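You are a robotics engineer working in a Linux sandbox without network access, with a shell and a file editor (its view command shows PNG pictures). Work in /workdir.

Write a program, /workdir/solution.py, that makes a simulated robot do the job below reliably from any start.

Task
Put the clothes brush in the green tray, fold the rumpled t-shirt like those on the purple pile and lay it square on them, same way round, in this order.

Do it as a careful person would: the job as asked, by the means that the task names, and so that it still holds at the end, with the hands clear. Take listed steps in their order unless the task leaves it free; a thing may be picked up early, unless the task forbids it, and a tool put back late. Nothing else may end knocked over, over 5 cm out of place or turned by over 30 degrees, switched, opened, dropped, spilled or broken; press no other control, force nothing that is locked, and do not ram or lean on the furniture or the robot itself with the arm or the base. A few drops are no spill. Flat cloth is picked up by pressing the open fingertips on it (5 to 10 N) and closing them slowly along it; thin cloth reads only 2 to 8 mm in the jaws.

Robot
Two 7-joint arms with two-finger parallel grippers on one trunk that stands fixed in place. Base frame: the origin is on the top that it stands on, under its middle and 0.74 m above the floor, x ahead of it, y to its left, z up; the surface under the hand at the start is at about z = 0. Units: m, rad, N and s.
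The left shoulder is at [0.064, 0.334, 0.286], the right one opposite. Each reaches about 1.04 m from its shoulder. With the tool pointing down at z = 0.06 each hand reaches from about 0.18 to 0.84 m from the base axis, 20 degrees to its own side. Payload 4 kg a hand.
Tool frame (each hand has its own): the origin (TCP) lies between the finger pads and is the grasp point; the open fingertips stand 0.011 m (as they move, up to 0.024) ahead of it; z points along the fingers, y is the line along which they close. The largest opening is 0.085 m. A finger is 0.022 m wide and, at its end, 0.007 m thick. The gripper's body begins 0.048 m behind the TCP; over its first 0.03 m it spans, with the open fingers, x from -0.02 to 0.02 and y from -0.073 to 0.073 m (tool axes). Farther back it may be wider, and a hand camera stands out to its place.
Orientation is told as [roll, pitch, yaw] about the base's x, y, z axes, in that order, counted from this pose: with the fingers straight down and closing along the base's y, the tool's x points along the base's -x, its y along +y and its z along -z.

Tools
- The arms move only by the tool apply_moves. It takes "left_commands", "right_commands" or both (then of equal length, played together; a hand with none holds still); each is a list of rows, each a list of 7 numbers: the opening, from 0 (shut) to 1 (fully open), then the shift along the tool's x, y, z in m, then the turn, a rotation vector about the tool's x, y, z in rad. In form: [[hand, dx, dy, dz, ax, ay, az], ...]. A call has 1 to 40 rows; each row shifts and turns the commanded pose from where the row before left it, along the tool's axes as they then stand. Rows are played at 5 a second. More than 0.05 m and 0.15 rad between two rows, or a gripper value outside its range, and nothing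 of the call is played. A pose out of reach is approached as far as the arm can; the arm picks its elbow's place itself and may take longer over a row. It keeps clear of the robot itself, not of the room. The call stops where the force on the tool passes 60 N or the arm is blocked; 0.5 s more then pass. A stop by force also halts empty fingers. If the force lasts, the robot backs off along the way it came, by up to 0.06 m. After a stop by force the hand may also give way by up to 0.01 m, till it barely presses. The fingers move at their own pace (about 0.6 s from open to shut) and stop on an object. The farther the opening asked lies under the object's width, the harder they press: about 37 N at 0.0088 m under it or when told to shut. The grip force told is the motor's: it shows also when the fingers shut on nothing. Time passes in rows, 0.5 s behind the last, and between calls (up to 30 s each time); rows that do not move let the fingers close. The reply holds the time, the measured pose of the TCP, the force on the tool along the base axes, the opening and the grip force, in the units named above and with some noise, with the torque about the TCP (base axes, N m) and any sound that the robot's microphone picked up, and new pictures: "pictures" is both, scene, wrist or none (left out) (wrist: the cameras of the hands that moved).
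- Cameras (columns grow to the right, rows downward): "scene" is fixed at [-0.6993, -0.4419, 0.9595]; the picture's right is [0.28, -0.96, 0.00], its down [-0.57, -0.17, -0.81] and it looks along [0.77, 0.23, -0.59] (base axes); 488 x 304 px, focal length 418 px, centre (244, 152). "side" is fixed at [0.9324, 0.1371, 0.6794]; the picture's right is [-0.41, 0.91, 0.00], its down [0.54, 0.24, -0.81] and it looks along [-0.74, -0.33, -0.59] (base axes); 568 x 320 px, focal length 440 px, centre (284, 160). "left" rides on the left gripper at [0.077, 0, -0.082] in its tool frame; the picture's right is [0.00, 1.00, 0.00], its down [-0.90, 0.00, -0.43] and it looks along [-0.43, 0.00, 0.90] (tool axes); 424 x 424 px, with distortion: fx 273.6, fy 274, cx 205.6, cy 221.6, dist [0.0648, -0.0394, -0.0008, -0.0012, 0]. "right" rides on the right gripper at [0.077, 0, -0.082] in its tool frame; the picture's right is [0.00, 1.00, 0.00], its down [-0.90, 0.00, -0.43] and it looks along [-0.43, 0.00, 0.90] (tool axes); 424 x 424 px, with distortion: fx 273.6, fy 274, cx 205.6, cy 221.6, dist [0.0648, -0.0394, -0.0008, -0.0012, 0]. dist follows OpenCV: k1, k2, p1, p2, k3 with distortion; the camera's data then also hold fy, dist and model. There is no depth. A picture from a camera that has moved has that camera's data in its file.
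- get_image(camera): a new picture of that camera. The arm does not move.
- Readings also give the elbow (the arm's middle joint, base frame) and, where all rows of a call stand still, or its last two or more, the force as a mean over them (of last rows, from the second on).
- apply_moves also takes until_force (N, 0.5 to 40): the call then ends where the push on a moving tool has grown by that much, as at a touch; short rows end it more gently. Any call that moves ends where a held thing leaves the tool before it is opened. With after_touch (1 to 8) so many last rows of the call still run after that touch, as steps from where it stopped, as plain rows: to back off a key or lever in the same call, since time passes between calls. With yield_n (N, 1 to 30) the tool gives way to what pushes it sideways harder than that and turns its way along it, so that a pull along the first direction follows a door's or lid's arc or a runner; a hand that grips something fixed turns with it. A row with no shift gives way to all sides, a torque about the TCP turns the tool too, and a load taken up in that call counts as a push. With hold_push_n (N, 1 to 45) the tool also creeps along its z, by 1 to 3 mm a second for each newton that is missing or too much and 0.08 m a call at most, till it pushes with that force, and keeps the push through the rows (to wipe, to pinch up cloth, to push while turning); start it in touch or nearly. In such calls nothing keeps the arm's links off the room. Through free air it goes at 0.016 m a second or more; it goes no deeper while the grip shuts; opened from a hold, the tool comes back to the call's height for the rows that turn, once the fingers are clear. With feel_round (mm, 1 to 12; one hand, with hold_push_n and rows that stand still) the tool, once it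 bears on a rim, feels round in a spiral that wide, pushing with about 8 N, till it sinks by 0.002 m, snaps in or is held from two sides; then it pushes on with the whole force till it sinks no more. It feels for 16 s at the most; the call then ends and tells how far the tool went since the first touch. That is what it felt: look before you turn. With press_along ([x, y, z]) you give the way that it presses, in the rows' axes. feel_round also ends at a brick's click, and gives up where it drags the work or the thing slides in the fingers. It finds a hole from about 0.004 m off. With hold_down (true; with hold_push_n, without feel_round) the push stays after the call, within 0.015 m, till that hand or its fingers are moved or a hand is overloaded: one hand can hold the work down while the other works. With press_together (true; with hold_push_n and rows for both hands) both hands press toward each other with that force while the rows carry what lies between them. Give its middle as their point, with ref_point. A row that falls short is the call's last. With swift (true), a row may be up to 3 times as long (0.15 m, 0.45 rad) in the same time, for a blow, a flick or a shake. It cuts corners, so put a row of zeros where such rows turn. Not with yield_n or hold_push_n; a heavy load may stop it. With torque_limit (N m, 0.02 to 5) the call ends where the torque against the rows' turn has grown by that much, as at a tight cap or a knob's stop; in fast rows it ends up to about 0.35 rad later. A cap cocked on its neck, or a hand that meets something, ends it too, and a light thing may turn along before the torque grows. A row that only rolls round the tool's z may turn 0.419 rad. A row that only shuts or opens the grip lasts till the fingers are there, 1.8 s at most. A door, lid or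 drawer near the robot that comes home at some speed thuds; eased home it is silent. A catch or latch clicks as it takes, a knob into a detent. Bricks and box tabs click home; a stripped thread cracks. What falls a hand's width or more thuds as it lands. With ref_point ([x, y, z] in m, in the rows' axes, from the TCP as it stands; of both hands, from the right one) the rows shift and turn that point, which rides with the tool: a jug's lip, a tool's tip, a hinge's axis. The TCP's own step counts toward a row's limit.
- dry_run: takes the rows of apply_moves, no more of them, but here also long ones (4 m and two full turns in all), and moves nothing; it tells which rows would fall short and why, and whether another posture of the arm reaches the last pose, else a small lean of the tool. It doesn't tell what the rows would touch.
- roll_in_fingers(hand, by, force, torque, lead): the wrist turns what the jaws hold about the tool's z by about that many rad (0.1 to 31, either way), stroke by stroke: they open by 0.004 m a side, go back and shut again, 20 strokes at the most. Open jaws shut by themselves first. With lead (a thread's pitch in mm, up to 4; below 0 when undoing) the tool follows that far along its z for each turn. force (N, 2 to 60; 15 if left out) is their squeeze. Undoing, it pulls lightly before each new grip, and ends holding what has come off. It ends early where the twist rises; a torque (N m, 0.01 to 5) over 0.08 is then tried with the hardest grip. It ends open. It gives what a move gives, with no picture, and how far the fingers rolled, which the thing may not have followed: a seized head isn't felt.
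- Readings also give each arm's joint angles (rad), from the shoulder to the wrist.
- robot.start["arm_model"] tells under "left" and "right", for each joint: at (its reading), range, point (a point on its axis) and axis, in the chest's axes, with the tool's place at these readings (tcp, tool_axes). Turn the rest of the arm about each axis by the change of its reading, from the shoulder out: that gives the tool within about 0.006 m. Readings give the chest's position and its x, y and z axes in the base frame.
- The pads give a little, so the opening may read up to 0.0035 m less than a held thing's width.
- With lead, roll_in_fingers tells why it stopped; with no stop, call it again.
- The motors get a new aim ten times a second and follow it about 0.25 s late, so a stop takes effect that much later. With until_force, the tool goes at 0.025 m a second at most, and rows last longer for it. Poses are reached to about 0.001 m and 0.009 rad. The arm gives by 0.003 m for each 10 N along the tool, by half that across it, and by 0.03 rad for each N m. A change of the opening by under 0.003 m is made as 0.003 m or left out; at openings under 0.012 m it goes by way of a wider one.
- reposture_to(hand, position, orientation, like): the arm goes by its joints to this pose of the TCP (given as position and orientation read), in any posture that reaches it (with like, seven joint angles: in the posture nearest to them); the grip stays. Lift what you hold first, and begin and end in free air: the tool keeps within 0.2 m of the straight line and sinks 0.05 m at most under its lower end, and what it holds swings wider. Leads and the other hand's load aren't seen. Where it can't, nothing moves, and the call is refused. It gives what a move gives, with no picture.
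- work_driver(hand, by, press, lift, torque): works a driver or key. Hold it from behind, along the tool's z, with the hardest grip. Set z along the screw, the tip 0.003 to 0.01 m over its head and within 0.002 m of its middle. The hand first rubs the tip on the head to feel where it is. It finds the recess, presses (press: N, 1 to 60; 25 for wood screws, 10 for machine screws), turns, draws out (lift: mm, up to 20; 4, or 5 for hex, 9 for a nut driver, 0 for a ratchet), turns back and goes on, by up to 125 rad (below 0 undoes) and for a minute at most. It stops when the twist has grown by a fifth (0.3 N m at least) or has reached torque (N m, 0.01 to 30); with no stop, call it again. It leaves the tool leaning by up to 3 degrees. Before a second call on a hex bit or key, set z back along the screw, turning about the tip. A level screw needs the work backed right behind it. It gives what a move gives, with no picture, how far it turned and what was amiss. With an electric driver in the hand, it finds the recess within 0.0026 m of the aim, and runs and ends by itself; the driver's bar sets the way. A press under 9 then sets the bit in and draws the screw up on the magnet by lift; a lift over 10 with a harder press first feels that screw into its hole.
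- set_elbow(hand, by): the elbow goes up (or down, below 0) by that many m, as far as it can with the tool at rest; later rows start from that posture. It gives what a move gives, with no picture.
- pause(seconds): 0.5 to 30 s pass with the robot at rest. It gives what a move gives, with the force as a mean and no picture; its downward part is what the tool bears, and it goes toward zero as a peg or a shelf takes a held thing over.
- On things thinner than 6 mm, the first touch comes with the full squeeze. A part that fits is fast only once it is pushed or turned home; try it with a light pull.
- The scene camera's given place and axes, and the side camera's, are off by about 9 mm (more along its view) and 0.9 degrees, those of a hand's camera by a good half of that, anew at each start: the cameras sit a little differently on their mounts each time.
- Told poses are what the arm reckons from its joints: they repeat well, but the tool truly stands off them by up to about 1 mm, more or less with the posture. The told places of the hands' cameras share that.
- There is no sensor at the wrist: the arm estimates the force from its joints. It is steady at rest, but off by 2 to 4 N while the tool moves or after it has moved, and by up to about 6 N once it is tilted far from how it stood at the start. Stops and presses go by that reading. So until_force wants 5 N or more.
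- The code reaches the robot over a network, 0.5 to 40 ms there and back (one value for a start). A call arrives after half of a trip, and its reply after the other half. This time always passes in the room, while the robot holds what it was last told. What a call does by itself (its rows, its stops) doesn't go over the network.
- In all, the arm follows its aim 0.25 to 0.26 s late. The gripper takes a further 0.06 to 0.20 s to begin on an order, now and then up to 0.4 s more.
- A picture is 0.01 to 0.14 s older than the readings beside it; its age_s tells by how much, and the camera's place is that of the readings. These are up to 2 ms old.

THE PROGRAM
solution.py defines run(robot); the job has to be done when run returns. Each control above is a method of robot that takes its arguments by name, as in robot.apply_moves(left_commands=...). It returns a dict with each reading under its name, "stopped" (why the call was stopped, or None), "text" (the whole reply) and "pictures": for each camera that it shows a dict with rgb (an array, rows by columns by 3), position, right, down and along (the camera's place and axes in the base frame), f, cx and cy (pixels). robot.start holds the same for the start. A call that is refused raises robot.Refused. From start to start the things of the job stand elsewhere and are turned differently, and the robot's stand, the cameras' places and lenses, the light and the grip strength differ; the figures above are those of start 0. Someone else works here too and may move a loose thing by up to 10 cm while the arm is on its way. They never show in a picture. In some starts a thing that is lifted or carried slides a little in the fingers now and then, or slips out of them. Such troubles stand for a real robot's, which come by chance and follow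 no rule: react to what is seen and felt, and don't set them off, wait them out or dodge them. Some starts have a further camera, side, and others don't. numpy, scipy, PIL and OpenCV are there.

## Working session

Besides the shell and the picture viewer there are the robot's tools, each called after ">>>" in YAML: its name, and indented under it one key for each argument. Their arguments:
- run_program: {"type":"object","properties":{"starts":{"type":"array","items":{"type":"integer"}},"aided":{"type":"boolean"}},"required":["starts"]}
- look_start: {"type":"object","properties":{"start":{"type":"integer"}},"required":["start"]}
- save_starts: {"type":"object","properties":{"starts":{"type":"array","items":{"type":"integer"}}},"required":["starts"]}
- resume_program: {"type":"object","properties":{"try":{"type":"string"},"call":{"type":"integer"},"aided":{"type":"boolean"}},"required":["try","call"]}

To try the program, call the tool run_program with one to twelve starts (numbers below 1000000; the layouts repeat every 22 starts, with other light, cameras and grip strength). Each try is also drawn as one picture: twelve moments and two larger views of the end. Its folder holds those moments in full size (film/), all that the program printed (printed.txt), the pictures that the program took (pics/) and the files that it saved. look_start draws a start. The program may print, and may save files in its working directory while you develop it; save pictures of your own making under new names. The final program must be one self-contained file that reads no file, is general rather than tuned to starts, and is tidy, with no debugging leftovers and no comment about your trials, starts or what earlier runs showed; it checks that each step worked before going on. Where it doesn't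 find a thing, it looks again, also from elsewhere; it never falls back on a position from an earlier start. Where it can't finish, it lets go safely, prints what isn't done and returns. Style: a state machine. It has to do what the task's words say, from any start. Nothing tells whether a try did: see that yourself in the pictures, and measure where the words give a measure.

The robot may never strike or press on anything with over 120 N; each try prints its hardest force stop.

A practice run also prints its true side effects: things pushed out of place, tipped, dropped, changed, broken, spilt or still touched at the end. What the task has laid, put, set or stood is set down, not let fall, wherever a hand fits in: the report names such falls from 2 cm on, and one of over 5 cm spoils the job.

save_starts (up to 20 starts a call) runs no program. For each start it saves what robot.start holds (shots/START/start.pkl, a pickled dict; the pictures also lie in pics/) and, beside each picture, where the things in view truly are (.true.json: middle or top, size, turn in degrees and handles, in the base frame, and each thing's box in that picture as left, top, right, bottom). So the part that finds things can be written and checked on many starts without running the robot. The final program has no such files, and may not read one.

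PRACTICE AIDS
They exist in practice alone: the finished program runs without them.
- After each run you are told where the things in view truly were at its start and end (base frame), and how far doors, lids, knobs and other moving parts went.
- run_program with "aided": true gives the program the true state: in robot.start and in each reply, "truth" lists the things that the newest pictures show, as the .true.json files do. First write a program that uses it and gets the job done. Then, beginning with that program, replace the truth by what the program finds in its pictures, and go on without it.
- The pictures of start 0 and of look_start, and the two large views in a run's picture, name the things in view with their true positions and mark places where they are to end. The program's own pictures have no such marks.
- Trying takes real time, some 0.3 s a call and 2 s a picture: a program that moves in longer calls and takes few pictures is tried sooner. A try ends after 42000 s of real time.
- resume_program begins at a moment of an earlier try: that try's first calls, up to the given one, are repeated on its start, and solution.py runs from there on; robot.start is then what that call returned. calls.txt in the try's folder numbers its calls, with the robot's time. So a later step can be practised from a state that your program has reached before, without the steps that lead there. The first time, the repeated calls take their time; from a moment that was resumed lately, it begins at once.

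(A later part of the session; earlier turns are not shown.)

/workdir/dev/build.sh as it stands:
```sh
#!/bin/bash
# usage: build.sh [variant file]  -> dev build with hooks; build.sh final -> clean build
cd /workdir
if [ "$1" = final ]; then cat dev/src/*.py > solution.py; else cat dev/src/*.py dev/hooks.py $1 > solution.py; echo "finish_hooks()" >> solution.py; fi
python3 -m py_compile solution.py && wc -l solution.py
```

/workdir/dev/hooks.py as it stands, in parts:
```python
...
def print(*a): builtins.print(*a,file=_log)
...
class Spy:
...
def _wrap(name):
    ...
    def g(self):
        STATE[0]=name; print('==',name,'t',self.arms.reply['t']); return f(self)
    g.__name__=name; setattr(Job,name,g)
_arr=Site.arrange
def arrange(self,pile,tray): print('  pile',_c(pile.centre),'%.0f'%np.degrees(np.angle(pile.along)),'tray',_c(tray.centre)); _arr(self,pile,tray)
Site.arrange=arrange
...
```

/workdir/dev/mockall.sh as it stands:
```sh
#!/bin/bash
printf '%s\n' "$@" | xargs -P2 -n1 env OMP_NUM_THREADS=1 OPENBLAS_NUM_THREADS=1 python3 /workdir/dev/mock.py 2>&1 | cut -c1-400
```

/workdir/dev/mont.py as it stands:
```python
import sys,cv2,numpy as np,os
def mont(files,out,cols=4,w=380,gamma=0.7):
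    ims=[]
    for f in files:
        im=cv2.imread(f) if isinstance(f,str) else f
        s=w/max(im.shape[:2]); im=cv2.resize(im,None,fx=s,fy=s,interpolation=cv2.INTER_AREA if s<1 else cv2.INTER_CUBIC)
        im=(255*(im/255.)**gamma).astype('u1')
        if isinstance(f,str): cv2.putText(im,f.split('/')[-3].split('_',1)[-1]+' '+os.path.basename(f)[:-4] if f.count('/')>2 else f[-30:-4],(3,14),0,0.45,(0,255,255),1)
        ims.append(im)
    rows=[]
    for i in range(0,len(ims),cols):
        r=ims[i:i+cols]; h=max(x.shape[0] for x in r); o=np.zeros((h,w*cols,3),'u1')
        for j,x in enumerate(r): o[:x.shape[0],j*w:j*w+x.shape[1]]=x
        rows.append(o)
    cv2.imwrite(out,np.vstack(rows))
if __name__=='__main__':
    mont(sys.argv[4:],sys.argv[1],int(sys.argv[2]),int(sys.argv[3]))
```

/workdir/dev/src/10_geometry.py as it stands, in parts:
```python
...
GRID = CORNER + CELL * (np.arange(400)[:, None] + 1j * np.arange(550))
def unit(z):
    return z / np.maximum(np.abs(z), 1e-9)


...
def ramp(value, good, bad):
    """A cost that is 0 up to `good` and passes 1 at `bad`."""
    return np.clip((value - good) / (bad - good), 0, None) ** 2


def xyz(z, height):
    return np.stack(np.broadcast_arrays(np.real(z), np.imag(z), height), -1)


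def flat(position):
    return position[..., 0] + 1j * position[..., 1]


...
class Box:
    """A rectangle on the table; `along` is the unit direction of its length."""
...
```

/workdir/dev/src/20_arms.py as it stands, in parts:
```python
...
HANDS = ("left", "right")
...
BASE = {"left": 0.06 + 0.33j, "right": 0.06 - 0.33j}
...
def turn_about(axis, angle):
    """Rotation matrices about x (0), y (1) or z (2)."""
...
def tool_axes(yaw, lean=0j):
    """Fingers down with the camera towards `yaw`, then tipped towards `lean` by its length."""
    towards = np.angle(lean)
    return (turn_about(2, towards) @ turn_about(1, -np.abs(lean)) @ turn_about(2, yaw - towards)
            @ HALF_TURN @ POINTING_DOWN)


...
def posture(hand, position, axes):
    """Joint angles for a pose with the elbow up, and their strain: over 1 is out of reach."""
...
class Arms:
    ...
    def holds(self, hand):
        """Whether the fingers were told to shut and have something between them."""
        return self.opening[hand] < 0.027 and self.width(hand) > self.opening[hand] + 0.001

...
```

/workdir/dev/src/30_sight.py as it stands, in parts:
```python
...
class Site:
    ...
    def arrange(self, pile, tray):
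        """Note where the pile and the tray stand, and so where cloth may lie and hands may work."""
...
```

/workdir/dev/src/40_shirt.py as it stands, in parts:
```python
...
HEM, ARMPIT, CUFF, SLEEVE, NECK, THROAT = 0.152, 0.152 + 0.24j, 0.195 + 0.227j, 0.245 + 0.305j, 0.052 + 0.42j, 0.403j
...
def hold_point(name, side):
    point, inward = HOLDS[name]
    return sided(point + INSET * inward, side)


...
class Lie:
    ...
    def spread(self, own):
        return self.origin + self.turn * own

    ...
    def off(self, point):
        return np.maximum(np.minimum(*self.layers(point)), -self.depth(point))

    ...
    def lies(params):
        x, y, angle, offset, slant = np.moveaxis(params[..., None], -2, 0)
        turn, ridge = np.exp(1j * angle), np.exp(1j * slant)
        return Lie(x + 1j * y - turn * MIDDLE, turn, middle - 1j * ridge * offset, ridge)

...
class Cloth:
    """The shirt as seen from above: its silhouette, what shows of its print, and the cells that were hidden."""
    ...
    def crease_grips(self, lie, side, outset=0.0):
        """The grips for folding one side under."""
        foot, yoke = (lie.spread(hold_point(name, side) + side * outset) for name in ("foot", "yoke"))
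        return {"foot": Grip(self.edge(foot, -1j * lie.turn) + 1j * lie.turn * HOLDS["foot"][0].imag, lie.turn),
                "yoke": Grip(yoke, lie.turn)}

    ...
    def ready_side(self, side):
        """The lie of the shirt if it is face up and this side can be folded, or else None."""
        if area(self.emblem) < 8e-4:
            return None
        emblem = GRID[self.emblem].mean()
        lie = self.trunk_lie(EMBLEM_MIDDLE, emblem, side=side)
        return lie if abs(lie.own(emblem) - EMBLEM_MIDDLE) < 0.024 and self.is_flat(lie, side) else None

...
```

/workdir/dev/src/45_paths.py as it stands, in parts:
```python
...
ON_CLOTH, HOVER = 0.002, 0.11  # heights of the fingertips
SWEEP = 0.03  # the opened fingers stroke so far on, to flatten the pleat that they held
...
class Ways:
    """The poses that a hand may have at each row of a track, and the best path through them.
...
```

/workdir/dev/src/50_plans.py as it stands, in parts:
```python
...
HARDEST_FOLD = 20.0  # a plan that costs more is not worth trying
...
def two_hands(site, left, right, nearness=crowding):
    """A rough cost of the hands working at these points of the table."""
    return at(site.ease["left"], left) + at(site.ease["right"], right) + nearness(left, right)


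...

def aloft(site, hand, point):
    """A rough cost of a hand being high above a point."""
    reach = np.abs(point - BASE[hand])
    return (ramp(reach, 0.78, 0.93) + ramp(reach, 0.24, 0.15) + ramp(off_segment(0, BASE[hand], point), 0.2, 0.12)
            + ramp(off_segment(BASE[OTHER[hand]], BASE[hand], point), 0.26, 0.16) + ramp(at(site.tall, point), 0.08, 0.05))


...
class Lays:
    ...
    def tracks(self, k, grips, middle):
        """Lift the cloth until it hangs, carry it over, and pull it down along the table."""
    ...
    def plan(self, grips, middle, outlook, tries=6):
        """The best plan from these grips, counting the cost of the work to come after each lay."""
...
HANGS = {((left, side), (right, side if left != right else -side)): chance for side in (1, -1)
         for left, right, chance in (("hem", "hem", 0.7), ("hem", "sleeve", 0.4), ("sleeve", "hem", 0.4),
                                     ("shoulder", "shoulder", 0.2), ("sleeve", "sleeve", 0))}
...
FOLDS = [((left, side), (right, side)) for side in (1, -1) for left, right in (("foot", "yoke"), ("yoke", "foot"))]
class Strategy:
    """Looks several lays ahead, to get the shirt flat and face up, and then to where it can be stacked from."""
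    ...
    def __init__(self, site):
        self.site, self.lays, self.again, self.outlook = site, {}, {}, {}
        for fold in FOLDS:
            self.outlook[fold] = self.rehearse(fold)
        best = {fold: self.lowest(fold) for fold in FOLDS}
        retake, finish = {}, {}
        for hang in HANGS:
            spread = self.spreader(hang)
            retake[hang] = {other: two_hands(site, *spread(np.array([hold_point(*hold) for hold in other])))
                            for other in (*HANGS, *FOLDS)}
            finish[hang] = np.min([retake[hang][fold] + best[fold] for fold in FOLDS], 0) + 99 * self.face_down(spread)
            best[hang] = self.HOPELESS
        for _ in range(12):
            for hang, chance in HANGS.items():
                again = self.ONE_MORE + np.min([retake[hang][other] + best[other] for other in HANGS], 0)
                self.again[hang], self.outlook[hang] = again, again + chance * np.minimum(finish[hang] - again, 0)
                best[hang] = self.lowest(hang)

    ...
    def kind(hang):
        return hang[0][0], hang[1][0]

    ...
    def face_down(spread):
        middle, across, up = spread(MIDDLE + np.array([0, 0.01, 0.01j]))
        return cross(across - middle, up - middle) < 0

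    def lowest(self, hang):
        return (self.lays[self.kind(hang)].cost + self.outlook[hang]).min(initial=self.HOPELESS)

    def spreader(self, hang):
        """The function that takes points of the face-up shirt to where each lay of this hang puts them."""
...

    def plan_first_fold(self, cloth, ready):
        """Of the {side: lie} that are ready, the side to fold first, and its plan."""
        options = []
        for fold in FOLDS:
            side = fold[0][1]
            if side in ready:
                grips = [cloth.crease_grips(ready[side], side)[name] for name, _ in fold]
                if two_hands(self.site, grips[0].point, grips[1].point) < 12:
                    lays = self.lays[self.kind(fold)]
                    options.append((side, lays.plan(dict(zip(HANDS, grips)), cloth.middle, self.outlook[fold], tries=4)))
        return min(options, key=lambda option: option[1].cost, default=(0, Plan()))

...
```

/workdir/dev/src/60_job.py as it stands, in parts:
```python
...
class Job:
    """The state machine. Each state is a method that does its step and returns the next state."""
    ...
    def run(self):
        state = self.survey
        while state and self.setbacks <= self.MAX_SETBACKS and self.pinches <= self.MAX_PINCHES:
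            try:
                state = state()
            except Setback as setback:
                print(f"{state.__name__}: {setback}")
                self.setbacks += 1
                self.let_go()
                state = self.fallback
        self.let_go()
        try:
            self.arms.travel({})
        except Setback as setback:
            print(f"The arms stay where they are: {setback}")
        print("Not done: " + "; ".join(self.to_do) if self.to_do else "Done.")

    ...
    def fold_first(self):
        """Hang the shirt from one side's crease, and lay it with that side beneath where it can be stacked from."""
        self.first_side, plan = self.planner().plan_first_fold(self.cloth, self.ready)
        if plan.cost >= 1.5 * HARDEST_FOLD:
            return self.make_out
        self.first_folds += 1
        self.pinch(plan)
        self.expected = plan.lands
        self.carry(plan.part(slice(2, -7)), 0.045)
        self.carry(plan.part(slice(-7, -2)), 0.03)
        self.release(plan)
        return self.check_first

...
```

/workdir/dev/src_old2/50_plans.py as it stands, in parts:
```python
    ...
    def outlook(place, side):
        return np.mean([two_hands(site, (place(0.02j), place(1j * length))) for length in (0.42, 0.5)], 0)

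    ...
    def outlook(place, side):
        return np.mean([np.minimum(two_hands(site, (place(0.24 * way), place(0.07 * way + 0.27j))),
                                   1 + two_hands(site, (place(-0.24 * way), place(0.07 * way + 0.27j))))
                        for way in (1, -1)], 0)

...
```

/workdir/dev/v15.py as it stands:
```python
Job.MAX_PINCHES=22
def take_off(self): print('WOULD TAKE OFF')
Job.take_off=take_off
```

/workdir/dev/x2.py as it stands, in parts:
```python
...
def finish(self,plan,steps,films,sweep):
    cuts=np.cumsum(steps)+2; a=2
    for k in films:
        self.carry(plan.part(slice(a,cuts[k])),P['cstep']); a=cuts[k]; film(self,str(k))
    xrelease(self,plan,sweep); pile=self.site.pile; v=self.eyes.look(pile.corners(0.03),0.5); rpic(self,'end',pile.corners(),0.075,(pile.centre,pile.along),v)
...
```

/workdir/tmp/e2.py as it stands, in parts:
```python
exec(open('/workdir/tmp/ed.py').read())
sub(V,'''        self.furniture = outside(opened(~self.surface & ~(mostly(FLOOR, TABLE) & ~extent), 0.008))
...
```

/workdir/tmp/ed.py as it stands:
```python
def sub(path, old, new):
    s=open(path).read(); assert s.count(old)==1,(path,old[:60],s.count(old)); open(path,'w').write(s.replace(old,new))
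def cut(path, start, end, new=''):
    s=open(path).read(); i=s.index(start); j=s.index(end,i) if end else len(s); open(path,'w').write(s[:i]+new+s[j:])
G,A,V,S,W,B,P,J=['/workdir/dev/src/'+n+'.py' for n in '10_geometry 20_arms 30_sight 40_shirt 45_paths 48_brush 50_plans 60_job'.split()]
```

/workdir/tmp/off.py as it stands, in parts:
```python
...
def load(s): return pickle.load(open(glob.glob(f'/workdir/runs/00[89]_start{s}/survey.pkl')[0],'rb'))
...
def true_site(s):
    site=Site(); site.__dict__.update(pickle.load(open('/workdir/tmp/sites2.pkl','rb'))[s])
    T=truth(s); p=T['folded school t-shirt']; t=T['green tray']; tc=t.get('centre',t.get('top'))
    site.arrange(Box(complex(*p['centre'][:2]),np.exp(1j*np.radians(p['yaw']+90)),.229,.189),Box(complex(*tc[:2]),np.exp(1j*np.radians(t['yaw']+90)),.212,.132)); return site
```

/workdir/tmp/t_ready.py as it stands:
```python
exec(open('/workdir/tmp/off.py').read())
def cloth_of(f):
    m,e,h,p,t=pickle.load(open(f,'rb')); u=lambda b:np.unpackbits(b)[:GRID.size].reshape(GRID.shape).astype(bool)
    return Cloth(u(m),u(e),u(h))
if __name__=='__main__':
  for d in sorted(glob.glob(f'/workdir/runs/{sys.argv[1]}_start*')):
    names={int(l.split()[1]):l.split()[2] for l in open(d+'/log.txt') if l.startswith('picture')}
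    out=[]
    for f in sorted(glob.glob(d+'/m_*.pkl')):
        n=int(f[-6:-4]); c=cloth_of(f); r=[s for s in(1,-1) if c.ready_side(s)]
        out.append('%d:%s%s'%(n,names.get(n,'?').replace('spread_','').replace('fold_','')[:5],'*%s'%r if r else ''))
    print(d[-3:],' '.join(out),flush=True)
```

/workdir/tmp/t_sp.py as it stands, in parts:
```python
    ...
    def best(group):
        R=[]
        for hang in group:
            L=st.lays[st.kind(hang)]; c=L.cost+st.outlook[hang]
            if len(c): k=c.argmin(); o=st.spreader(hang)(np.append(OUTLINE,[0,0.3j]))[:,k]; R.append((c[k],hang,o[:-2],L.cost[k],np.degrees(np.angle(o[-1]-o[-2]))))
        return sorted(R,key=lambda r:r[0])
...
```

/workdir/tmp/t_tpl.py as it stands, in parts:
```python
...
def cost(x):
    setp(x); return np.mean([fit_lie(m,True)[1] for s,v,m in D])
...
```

```bash
cd /workdir && grep -h BAD tmp/m_start5/log.txt tmp/m_start6/log.txt; grep -v "^   t" tmp/m_start6/log.txt | tail -22 | cut -c1-160;  grep -v "^   t" tmp/m_start12/log.txt | tail -12 | cut -c1-160; python3 dev/mont.py tmp/a.png 4 360 tmp/m_start6/d_0[4-7].png tmp/m_start12/d_0[4-7].png
```

```text
BAD gap 0.008384379
BAD gap 0.0059525464
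BAD gap 0.00487067
  plan left (0.271,-0.255) -> (0.281,-0.241) lean 0.00 max 0.37 end 0.20 cost 14.29
  plan right (0.459,-0.440) -> (0.472,-0.432) lean 0.01 max 0.92 end 0.20 cost 14.29
picture 21 spread_hehe 14.3
== inspect t 659.2000000000003
shirt area 0.1364 box 0.480 x 0.421 print 0.0043 views 1 (0.503,-0.218)
== fold_first t 665.9000000000003
== make_out t 665.9000000000003
  fit False 4.6
== spread t 665.9000000000003
  plan left (0.271,-0.255) -> (0.281,-0.241) lean 0.00 max 0.37 end 0.20 cost 14.29
  plan right (0.460,-0.441) -> (0.472,-0.432) lean 0.01 max 0.92 end 0.20 cost 14.29
picture 22 spread_hehe 14.3
== inspect t 687.5000000000003
shirt area 0.1370 box 0.486 x 0.420 print 0.0042 views 1 (0.503,-0.221)
== fold_first t 694.2000000000004
== make_out t 694.2000000000004
  fit False 3.9
== spread t 694.2000000000004
  plan left (0.275,-0.254) -> (0.281,-0.241) lean 0.00 max 0.37 end 0.20 cost 14.23
  plan right (0.456,-0.445) -> (0.472,-0.432) lean 0.01 max 0.92 end 0.20 cost 14.23
picture 23 spread_hehe 14.2
Not done: fold the t-shirt; lay it on the pile
  plan right (0.425,-0.437) -> (0.442,-0.432) lean 0.04 max 0.81 end 0.22 cost 21.31
picture 22 spread_hehe 21.3
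== inspect t 707.3000000000014
shirt area 0.1374 box 0.483 x 0.420 print 0.0048 views 1 (0.501,-0.221)
== fold_first t 714.0000000000015
== make_out t 714.0000000000015
  fit False 3.5
== spread t 714.0000000000015
  plan left (0.270,-0.226) -> (0.282,-0.212) lean 0.00 max 0.55 end 0.20 cost 21.31
  plan right (0.425,-0.437) -> (0.442,-0.432) lean 0.04 max 0.81 end 0.22 cost 21.31
picture 23 spread_hehe 21.3
Not done: fold the t-shirt; lay it on the pile
```

View /workdir/tmp/a.png

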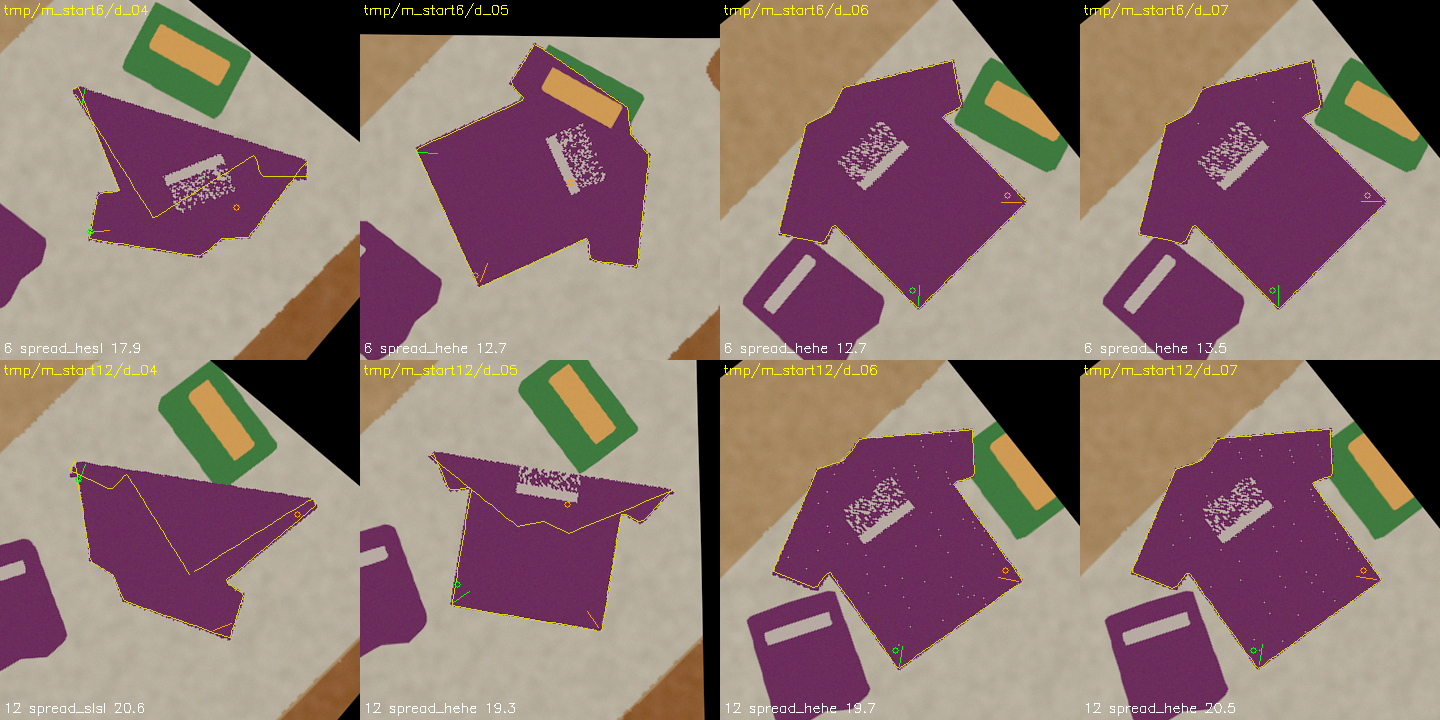

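```bash
cd /workdir && cat > tmp/t_f.py <<'E'
exec(open('/workdir/tmp/t_hang.py').read().split("if __name__")[0])
for a in sys.argv[1:]:
    s,n=map(int,a.split('/')); f=f'/workdir/tmp/m_start{s}/m_{n:02d}.pkl'; p,t=pickle.load(open(f,'rb'))[3:]; c=cloth_of(f)
    site=true_site(s%22); site.arrange(Box(**p),Box(**t)); st=Strategy(site); ready={k:c.ready_side(k) for k in(1,-1)}
    print(a,'turn %.0f'%np.degrees(np.angle(1j*ready[1].turn)))
    _mp=make_plan
    def mp(site,tracks,neat,cost=0.0,sweep=SWEEP):
        pl=_mp(site,tracks,neat,cost,sweep); heading=unit(sum(flat(t[-1]-t[-2]) for t in tracks.values())); o=[]
        for hand,track in tracks.items():
            swept,above=track[-1]+[*xyz(sweep*heading,0.004),0],np.array([0,0,HOVER,0]); w=Ways(site,hand,np.vstack([track[0]+above,track,swept,swept+above]),neat)
            o.append('%s %.1f worst row %d (%.1f) %s->%s ang %.0f->%.0f'%(hand,w.total,w.cost[w.picks].argmax(),w.cost[w.picks].max(),np.round(track[0,:2],2),np.round(track[-1,:2],2),*np.degrees(track[[0,-1],3])))
        print('    lay %.1f plan %.1f'%(cost,pl.cost),*o); return pl
    make_plan=mp
    for fold in FOLDS:
        side=fold[0][1]; g=[c.crease_grips(ready[side],side)[n] for n,_ in fold]; L=st.lays[st.kind(fold)]
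        print('  ',fold,'two %.1f'%two_hands(site,g[0].point,g[1].point),'best %.1f'%st.lowest(fold),'rehearsed',np.round(np.sort(st.outlook[fold])[:5],1))
        if two_hands(site,g[0].point,g[1].point)<12: L.plan(dict(zip(HANDS,g)),c.middle,st.outlook[fold],tries=4)
    make_plan=_mp
E
python3 tmp/t_f.py 6/7 12/7
```

```text
Traceback (most recent call last):
  File "/workdir/tmp/t_f.py", line 1, in <module>
    exec(open('/workdir/tmp/t_hang.py').read().split("if __name__")[0])
    ~~~~^^^^^^^^^^^^^^^^^^^^^^^^^^^^^^^^^^^^^^^^^^^^^^^^^^^^^^^^^^^^^^^
  File "<string>", line 1
    exec(open('/workdir/tmp/t_ready.py').read().split("
                                                      ^
SyntaxError: unterminated string literal (detected at line 1)
```

```bash
cd /workdir && cat >> tmp/off.py <<'E'
def cloth_of(f):
    m,e,h,p,t=pickle.load(open(f,'rb')); u=lambda b:np.unpackbits(b)[:GRID.size].reshape(GRID.shape).astype(bool)
    return Cloth(u(m),u(e),u(h))
def state(run,s,n):
    f=(f'/workdir/runs/{run}_start{s}' if run!='m' else f'/workdir/tmp/m_start{s}')+f'/m_{n:02d}.pkl'; p,t=pickle.load(open(f,'rb'))[3:]
    site=true_site(s%22); site.arrange(Box(**p),Box(**t)); return cloth_of(f),site
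E
sed -i "1s/.*/exec(open('\/workdir\/tmp\/off.py').read())/" tmp/t_f.py; python3 tmp/t_f.py 6/7 12/7
```

```text
6/7 turn 45
   (('foot', 1), ('yoke', 1)) two 10.0 best 3.3 rehearsed [ 1.1  1.6  1.7  1.9 31.3]
    lay 3.5 plan 50.0 left 170.6 worst row 1 (61.5) [ 0.42 -0.4 ]->[ 0.35 -0.19] ang 135->-27 right 0.9 worst row 1 (0.1) [ 0.66 -0.15]->[ 0.19 -0.51] ang 135->-27
    lay 3.8 plan 50.0 left 167.6 worst row 1 (61.5) [ 0.42 -0.4 ]->[ 0.49 -0.  ] ang 135->-45 right 1.0 worst row 1 (0.1) [ 0.66 -0.15]->[ 0.24 -0.25] ang 135->-45
    lay 4.1 plan 50.0 left 173.0 worst row 1 (61.5) [ 0.42 -0.4 ]->[ 0.41 -0.14] ang 135->-36 right 0.9 worst row 1 (0.1) [ 0.66 -0.15]->[ 0.2  -0.43] ang 135->-36
    lay 4.1 plan 50.0 left 66.4 worst row 1 (61.5) [ 0.42 -0.4 ]->[0.42 0.04] ang 135->-18 right 1.3 worst row 1 (0.3) [ 0.66 -0.15]->[ 0.31 -0.29] ang 135->-18
   (('yoke', 1), ('foot', 1)) two 0.4 best 5.1 rehearsed [ 2.9  3.3  3.3 31.3 50. ]
    lay 5.1 plan 50.0 left 55.2 worst row 1 (54.0) [ 0.66 -0.15]->[ 0.66 -0.28] ang -45->-63 right 0.6 worst row 1 (0.0) [ 0.42 -0.4 ]->[ 0.35 -0.44] ang -45->-63
    lay 5.5 plan 50.0 left 55.4 worst row 1 (54.0) [ 0.66 -0.15]->[ 0.72 -0.29] ang -45->-72 right 0.5 worst row 1 (0.0) [ 0.42 -0.4 ]->[ 0.39 -0.4 ] ang -45->-72
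    lay 7.6 plan 50.0 left 55.4 worst row 1 (54.0) [ 0.66 -0.15]->[ 0.54 -0.38] ang -45->-81 right 1.4 worst row 1 (0.3) [ 0.42 -0.4 ]->[ 0.19 -0.44] ang -45->-81
    lay 36.7 plan 50.0 left 55.7 worst row 1 (54.5) [ 0.66 -0.15]->[0.49 0.01] ang -45->45 right 0.5 worst row 1 (0.0) [ 0.42 -0.4 ]->[ 0.74 -0.24] ang -45->45
   (('foot', -1), ('yoke', -1)) two 11.3 best 3.4 rehearsed [ 1.3  1.4  1.7  1.7 50. ]
    lay 3.5 plan 64.9 left 1.0 worst row 22 (0.0) [ 0.31 -0.3 ]->[ 0.67 -0.17] ang 136->-36 right 1.1 worst row 23 (0.2) [ 0.56 -0.05]->[ 0.46 -0.46] ang 136->-36
    lay 3.8 plan 65.1 left 1.1 worst row 22 (0.0) [ 0.31 -0.3 ]->[ 0.66 -0.24] ang 136->-45 right 0.9 worst row 13 (0.0) [ 0.56 -0.05]->[ 0.41 -0.49] ang 136->-45
    lay 4.2 plan 90.2 left 0.9 worst row 6 (0.0) [ 0.31 -0.3 ]->[ 0.65 -0.12] ang 136->-27 right 12.8 worst row 23 (0.4) [ 0.56 -0.05]->[ 0.49 -0.44] ang 136->-27
    lay 4.3 plan 50.0 left 1.0 worst row 22 (0.0) [ 0.31 -0.3 ]->[ 0.61 -0.25] ang 136->-45 right 63.5 worst row 1 (0.8) [ 0.56 -0.05]->[ 0.36 -0.5 ] ang 136->-45
   (('yoke', -1), ('foot', -1)) two 0.0 best 39.1 rehearsed [31.2 32.  50.  50.  50. ]
    lay 39.1 plan 40.6 left 0.5 worst row 20 (0.0) [ 0.56 -0.05]->[ 0.19 -0.28] ang -44->45 right 0.9 worst row 1 (0.1) [ 0.31 -0.3 ]->[ 0.44 -0.53] ang -44->45
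12/7 turn 35
   (('foot', 1), ('yoke', 1)) two 10.5 best 4.2 rehearsed [1.8 2.1 2.2 2.6 6.5]
    lay 4.6 plan 50.0 left 217.1 worst row 1 (59.7) [ 0.39 -0.39]->[ 0.56 -0.06] ang 125->-63 right 1.2 worst row 23 (0.2) [ 0.67 -0.19]->[ 0.24 -0.22] ang 125->-63
    lay 5.2 plan 50.0 left 163.1 worst row 1 (59.7) [ 0.39 -0.39]->[ 0.49 -0.02] ang 125->-45 right 1.0 worst row 1 (0.1) [ 0.67 -0.19]->[ 0.24 -0.27] ang 125->-45
    lay 5.5 plan 50.0 left 225.2 worst row 1 (59.7) [ 0.39 -0.39]->[ 0.6  -0.09] ang 125->-72 right 52.0 worst row 23 (50.8) [ 0.67 -0.19]->[ 0.26 -0.2 ] ang 125->-72
    lay 5.7 plan 50.0 left 64.0 worst row 1 (61.6) [ 0.39 -0.39]->[0.44 0.01] ang 125->-18 right 1.2 worst row 1 (0.1) [ 0.67 -0.19]->[ 0.33 -0.33] ang 125->-18
   (('yoke', 1), ('foot', 1)) two 0.6 best 39.1 rehearsed [31.3 50.  50.  50.  50. ]
    lay 39.1 plan 50.0 left 61.1 worst row 1 (59.4) [ 0.67 -0.19]->[0.51 0.01] ang -55->45 right 0.7 worst row 1 (0.0) [ 0.39 -0.39]->[ 0.76 -0.24] ang -55->45
   (('foot', -1), ('yoke', -1)) two 12.9 best 3.3 rehearsed [ 1.8  1.9  1.9  2.1 50. ]
   (('yoke', -1), ('foot', -1)) two 0.2 best 38.4 rehearsed [31.5 50.  50.  50.  50. ]
    lay 38.4 plan 40.0 left 0.5 worst row 6 (0.0) [ 0.59 -0.07]->[ 0.19 -0.25] ang -54->45 right 1.0 worst row 1 (0.2) [ 0.31 -0.27]->[ 0.44 -0.5 ] ang -54->45
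```

```bash
cd /workdir && cat > tmp/t_r.py <<'E'
exec(open('/workdir/tmp/off.py').read())
sp=np.arange(-7,8)*0.13
print('     ',*['%5.2f'%p for p in np.arange(0.0,0.76,0.04)])
for al in np.arange(0,0.9,0.1):
    row=[]
    for pe in np.arange(0.0,0.76,0.04):
        u=np.exp(1j*np.angle(al+1j*pe+1e-6)).conjugate(); p=BASE['left']+abs(al+1j*pe); best=[]
        for tw in(0,np.pi):
            ax=turn_about(2,np.angle(u)+tw)@tool_axes(0.0,sp+0j); st=posture('left',xyz(p,0.022),ax)[1]; best.append((0.7*st+2*sp**2+50*(st>1.3)).min())
        row.append(min(min(best),9))
    print('%5.2f'%al,*['%5.1f'%r for r in row])
E
python3 tmp/t_r.py
```

```text
       0.00  0.04  0.08  0.12  0.16  0.20  0.24  0.28  0.32  0.36  0.40  0.44  0.48  0.52  0.56  0.60  0.64  0.68  0.72
 0.00   2.3   2.2   1.9   1.7   1.4   1.0   0.6   0.2   0.1   0.1   0.0   0.0   0.0   0.0   0.0   0.0   0.0   0.0   0.4
 0.10   0.8   0.8   0.8   0.6   0.5   0.3   0.2   0.1   0.1   0.0   0.0   0.0   0.0   0.0   0.0   0.0   0.0   0.0   0.5
 0.20   0.2   0.2   0.1   0.1   0.1   0.1   0.0   0.0   0.0   0.0   0.0   0.0   0.0   0.0   0.0   0.0   0.0   0.0   0.8
 0.30   0.0   0.0   0.0   0.0   0.0   0.0   0.0   0.0   0.0   0.0   0.0   0.0   0.0   0.0   0.0   0.0   0.0   0.3   1.5
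 0.40   0.0   0.0   0.0   0.0   0.0   0.0   0.0   0.0   0.0   0.0   0.0   0.0   0.0   0.0   0.0   0.0   0.3   1.0   9.0
 0.50   0.0   0.0   0.0   0.0   0.0   0.0   0.0   0.0   0.0   0.0   0.0   0.0   0.0   0.0   0.1   0.4   1.0   2.4   9.0
 0.60   0.0   0.0   0.0   0.0   0.0   0.0   0.0   0.0   0.0   0.0   0.0   0.1   0.2   0.4   0.8   1.4   9.0   9.0   9.0
 0.70   0.0   0.0   0.0   0.0   0.0   0.0   0.0   0.1   0.1   0.3   0.3   0.5   0.9   1.3   2.2   9.0   9.0   9.0   9.0
 0.80   0.3   0.3   0.3   0.3   0.3   0.4   0.5   0.6   0.8   0.9   1.3   1.8   9.0   9.0   9.0   9.0   9.0   9.0   9.0
```

```bash
cd /workdir && cat > tmp/e3.py <<'E'
exec(open('/workdir/tmp/ed.py').read())
sub(P,'''def aloft(site, hand, point):''','''def stretching(left, right):
    """A rough cost of the hands reaching a crease, along which alone their tools can lean."""
    offsets = np.array([left - BASE["left"], right - BASE["right"]]) / unit(left - right)
    return ramp(np.hypot(offsets.imag, np.maximum(np.abs(offsets.real) - 0.27, 0)), 0.66, 0.69).sum(0)


def aloft(site, hand, point):''')
sub(P,'''            retake[hang] = {other: two_hands(site, *spread(np.array([hold_point(*hold) for hold in other])))
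                            for other in (*HANGS, *FOLDS)}
            finish[hang] = np.min([retake[hang][fold] + best[fold] for fold in FOLDS], 0) + 99 * self.face_down(spread)
''','''            holds = {other: spread(np.array([hold_point(*hold) for hold in other])) for other in (*HANGS, *FOLDS)}
            retake[hang] = {other: two_hands(site, *holds[other]) for other in HANGS}
            finish[hang] = 99 * self.face_down(spread) + np.min(
                [two_hands(site, *holds[fold]) + stretching(*holds[fold]) + best[fold] for fold in FOLDS], 0)
''')
sub(P,'''    def plan_first_fold(self, cloth, ready):''','''    def avoid(self, lie):
        """Note that no fold can be made where the shirt now lies."""
        ends = np.array([0, THROAT])
        for hang in HANGS:
            apart = np.abs(self.spreader(hang)(ends) - lie.spread(ends)[:, None]).max(0)
            self.outlook[hang] = self.outlook[hang] + 2 * self.ONE_MORE * np.exp(-(apart / 0.07) ** 2)

    def plan_first_fold(self, cloth, ready):''')
sub(J,'''        if plan.cost >= 1.5 * HARDEST_FOLD:
            return self.make_out''','''        if plan.cost >= 1.5 * HARDEST_FOLD:
            if len(self.ready) == 2:
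                self.strategy.avoid(self.ready[1])
            return self.make_out''')
E
python3 tmp/e3.py; dev/build.sh dev/v15.py; time dev/mockall.sh 6 12 2 11
```

```text
2036 solution.py
12 t330 bad 2 D0.8 D1.1 O2.6 slsl20.6 hehe19.3 F6.6 G0.8 T2.5 | [] Done. neck 0.098 0.001
6 t555 bad 0 D0.7 D0.7 O2.3 hesl19.8 hesl19.2 F5.5 G0.3 D0.7 D0.7 O2.3 slsl17.9 hehe19.0 F8.1 G0.9 T5.5 | ['Spreading the shirt again: the side folds are off'] Done. neck 0.097 -0.006
2 t330 bad 0 D0.7 D0.8 O1.5 hehe15.8 hehe13.9 F8.8 G0.2 T3.1 | ['Not done: lay it on the pile'] Not done: lay it on  neck 0.109 -0.002
11 t507 bad 0 D0.8 D0.7 O1.7 hehe15.1 F8.1 G1.4 D1.4 D0.6 O1.8 slsl16.4 hehe11.7 F8.0 G1.4 T1.9 | ['Spreading the shirt again: the side folds are off', 'Not done: lay it on the pile'] Not done: lay it on  neck 0.099 0.002
real	2m1.710s
user	2m57.518s
sys	0m13.765s
```

```bash
cd /workdir && grep -h -B1 -A1 "squared\|stack along" tmp/m_start6/log.txt tmp/m_start11/log.txt | cut -c1-170 | grep -v "^--"; grep -h -B3 -A1 BAD tmp/m_start12/log.txt | cut -c1-200;  python3 dev/mont.py tmp/a.png 4 360 tmp/m_start6/d_0[6-8].png tmp/m_start11/d_0[5-7].png tmp/m_start11/p_*.png
```

```text
shirt area 0.0667 box 0.425 x 0.170 print 0.0041 views 2 (0.433,-0.161)
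  squared 0.420 x 0.167 ragged 20 turn -1.0 widths [167 153 160 164 158] print (0.061,-0.001)
picture 8 bad
shirt area 0.0666 box 0.422 x 0.167 print 0.0043 views 1 (0.467,-0.289)
  squared 0.417 x 0.163 ragged 5 turn -0.5 widths [163 163 161 157 154] print (0.064,-0.004)
== stack t 502.4999999999998
   t548.4 +0.7 r0 n1 l [0.160 0.008 0.399] F[0 0 0] w85.0 dq[0.0 0.0 -0.0]  
  stack along -111 117 across -88 85 print (0.031,-0.003)
   t549.1 +0.7 r0 n1 l [0.160 0.008 0.399] F[0 0 0] w60.0 dq[0.0 0.0 -0.0] r [0.222 -0.582 0.460] F[0 0 0] w60.0 dq[0.0 0.0 0.0]  
shirt area 0.0640 box 0.425 x 0.175 print 0.0045 views 1 (0.553,-0.248)
  squared 0.418 x 0.168 ragged 19 turn -0.2 widths [166 161 158 165 147] print (0.066,-0.001)
picture 7 bad
shirt area 0.0639 box 0.428 x 0.171 print 0.0048 views 1 (0.553,-0.248)
  squared 0.419 x 0.166 ragged 16 turn -0.2 widths [165 161 154 163 147] print (0.069,0.004)
== stack t 462.59999999999997
   t500.4 +0.7 r0 n1 l [0.224 0.044 0.399] F[0 0 0] w85.0 dq[0.0 0.0 0.0]  
  stack along -113 117 across -92 91 print (0.037,0.002)
== take_off t 500.4
   t246.5 +1.1 r0 n3 l [0.198 -0.273 0.055] F[0 0 0] w40.0 dq[0.0 0.0 -0.0] r [0.521 -0.382 0.054] F[0 0 0] w40.0 dq[-0.0 0.0 0.0]  
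   t247.6 +1.1 r0 n3 l [0.198 -0.273 0.025] F[0 0 0] w40.0 dq[0.0 0.0 -0.0] r [0.521 -0.382 0.024] F[0 0 0] w40.0 dq[-0.0 0.0 0.0]  
   t249.1 +1.5 r0 n5 l [0.198 -0.273 0.027] F[0 0 0] w5.0 dq[0.0 0.0 -0.0] r [0.521 -0.382 0.026] F[0 0 0] w5.0 dq[-0.0 0.0 0.0]  
BAD pose left [ 0.235 -0.102  0.41 ] [-1.18  0.58 -0.    0.75 -0.    2.04 -0.13] 1.6758430400968332
BAD pose left [ 0.239 -0.091  0.41 ] [-1.24  0.57 -0.    0.79  0.12  2.04 -0.12] 1.656609249726717
   t257.6 +8.5 r0 n40 l [0.403 0.051 0.331] F[0 0 0] w5.0 dq[-0.0 0.0 0.0] r [0.163 -0.202 0.327] F[0 0 0] w5.0 dq[0.0 0.0 -0.0]  
```

View /workdir/tmp/a.png

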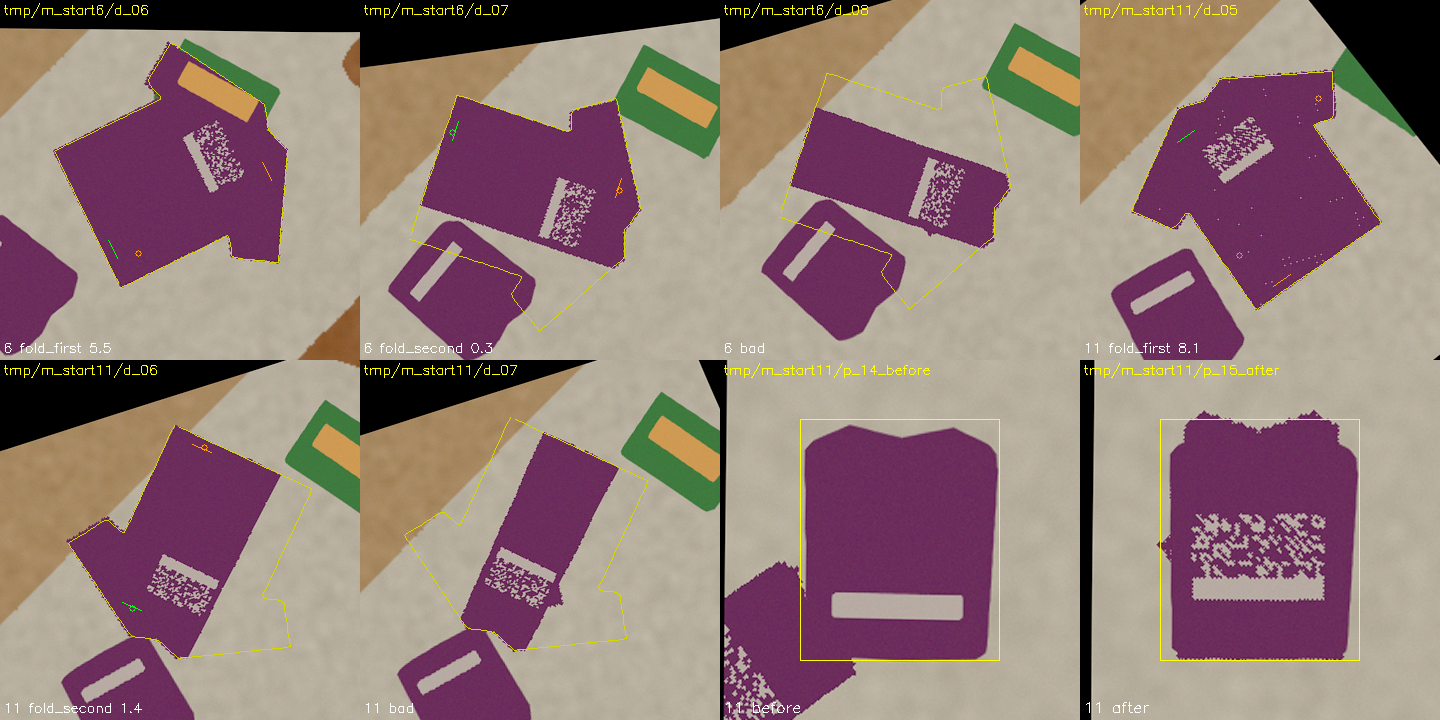

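```bash
cd /workdir && cat > dev/v16.py <<'E'
Job.MAX_PINCHES=26
E
python3 - <<'E'
exec(open('/workdir/tmp/ed.py').read())
sub(J,'''            except Setback as setback:
                print(f"{state.__name__}: {setback}")''','''            except (Setback, ValueError, IndexError) as setback:  # the last two: an outline that can't be measured
                print(f"{state.__name__}: {setback}")''')
sub('/workdir/dev/hooks.py',"STATE[0]=name; print('==',name,'t',self.arms.reply['t']); return f(self)","""STATE[0]=name; print('==',name,'t',self.arms.reply['t'])
        try: return f(self)
        except (ValueError,IndexError):
            import traceback; print('   TRACE',traceback.format_exc()); raise""")
E
dev/build.sh dev/v16.py; cp -r dev/src dev/src_031
```

```text
2037 solution.py
```

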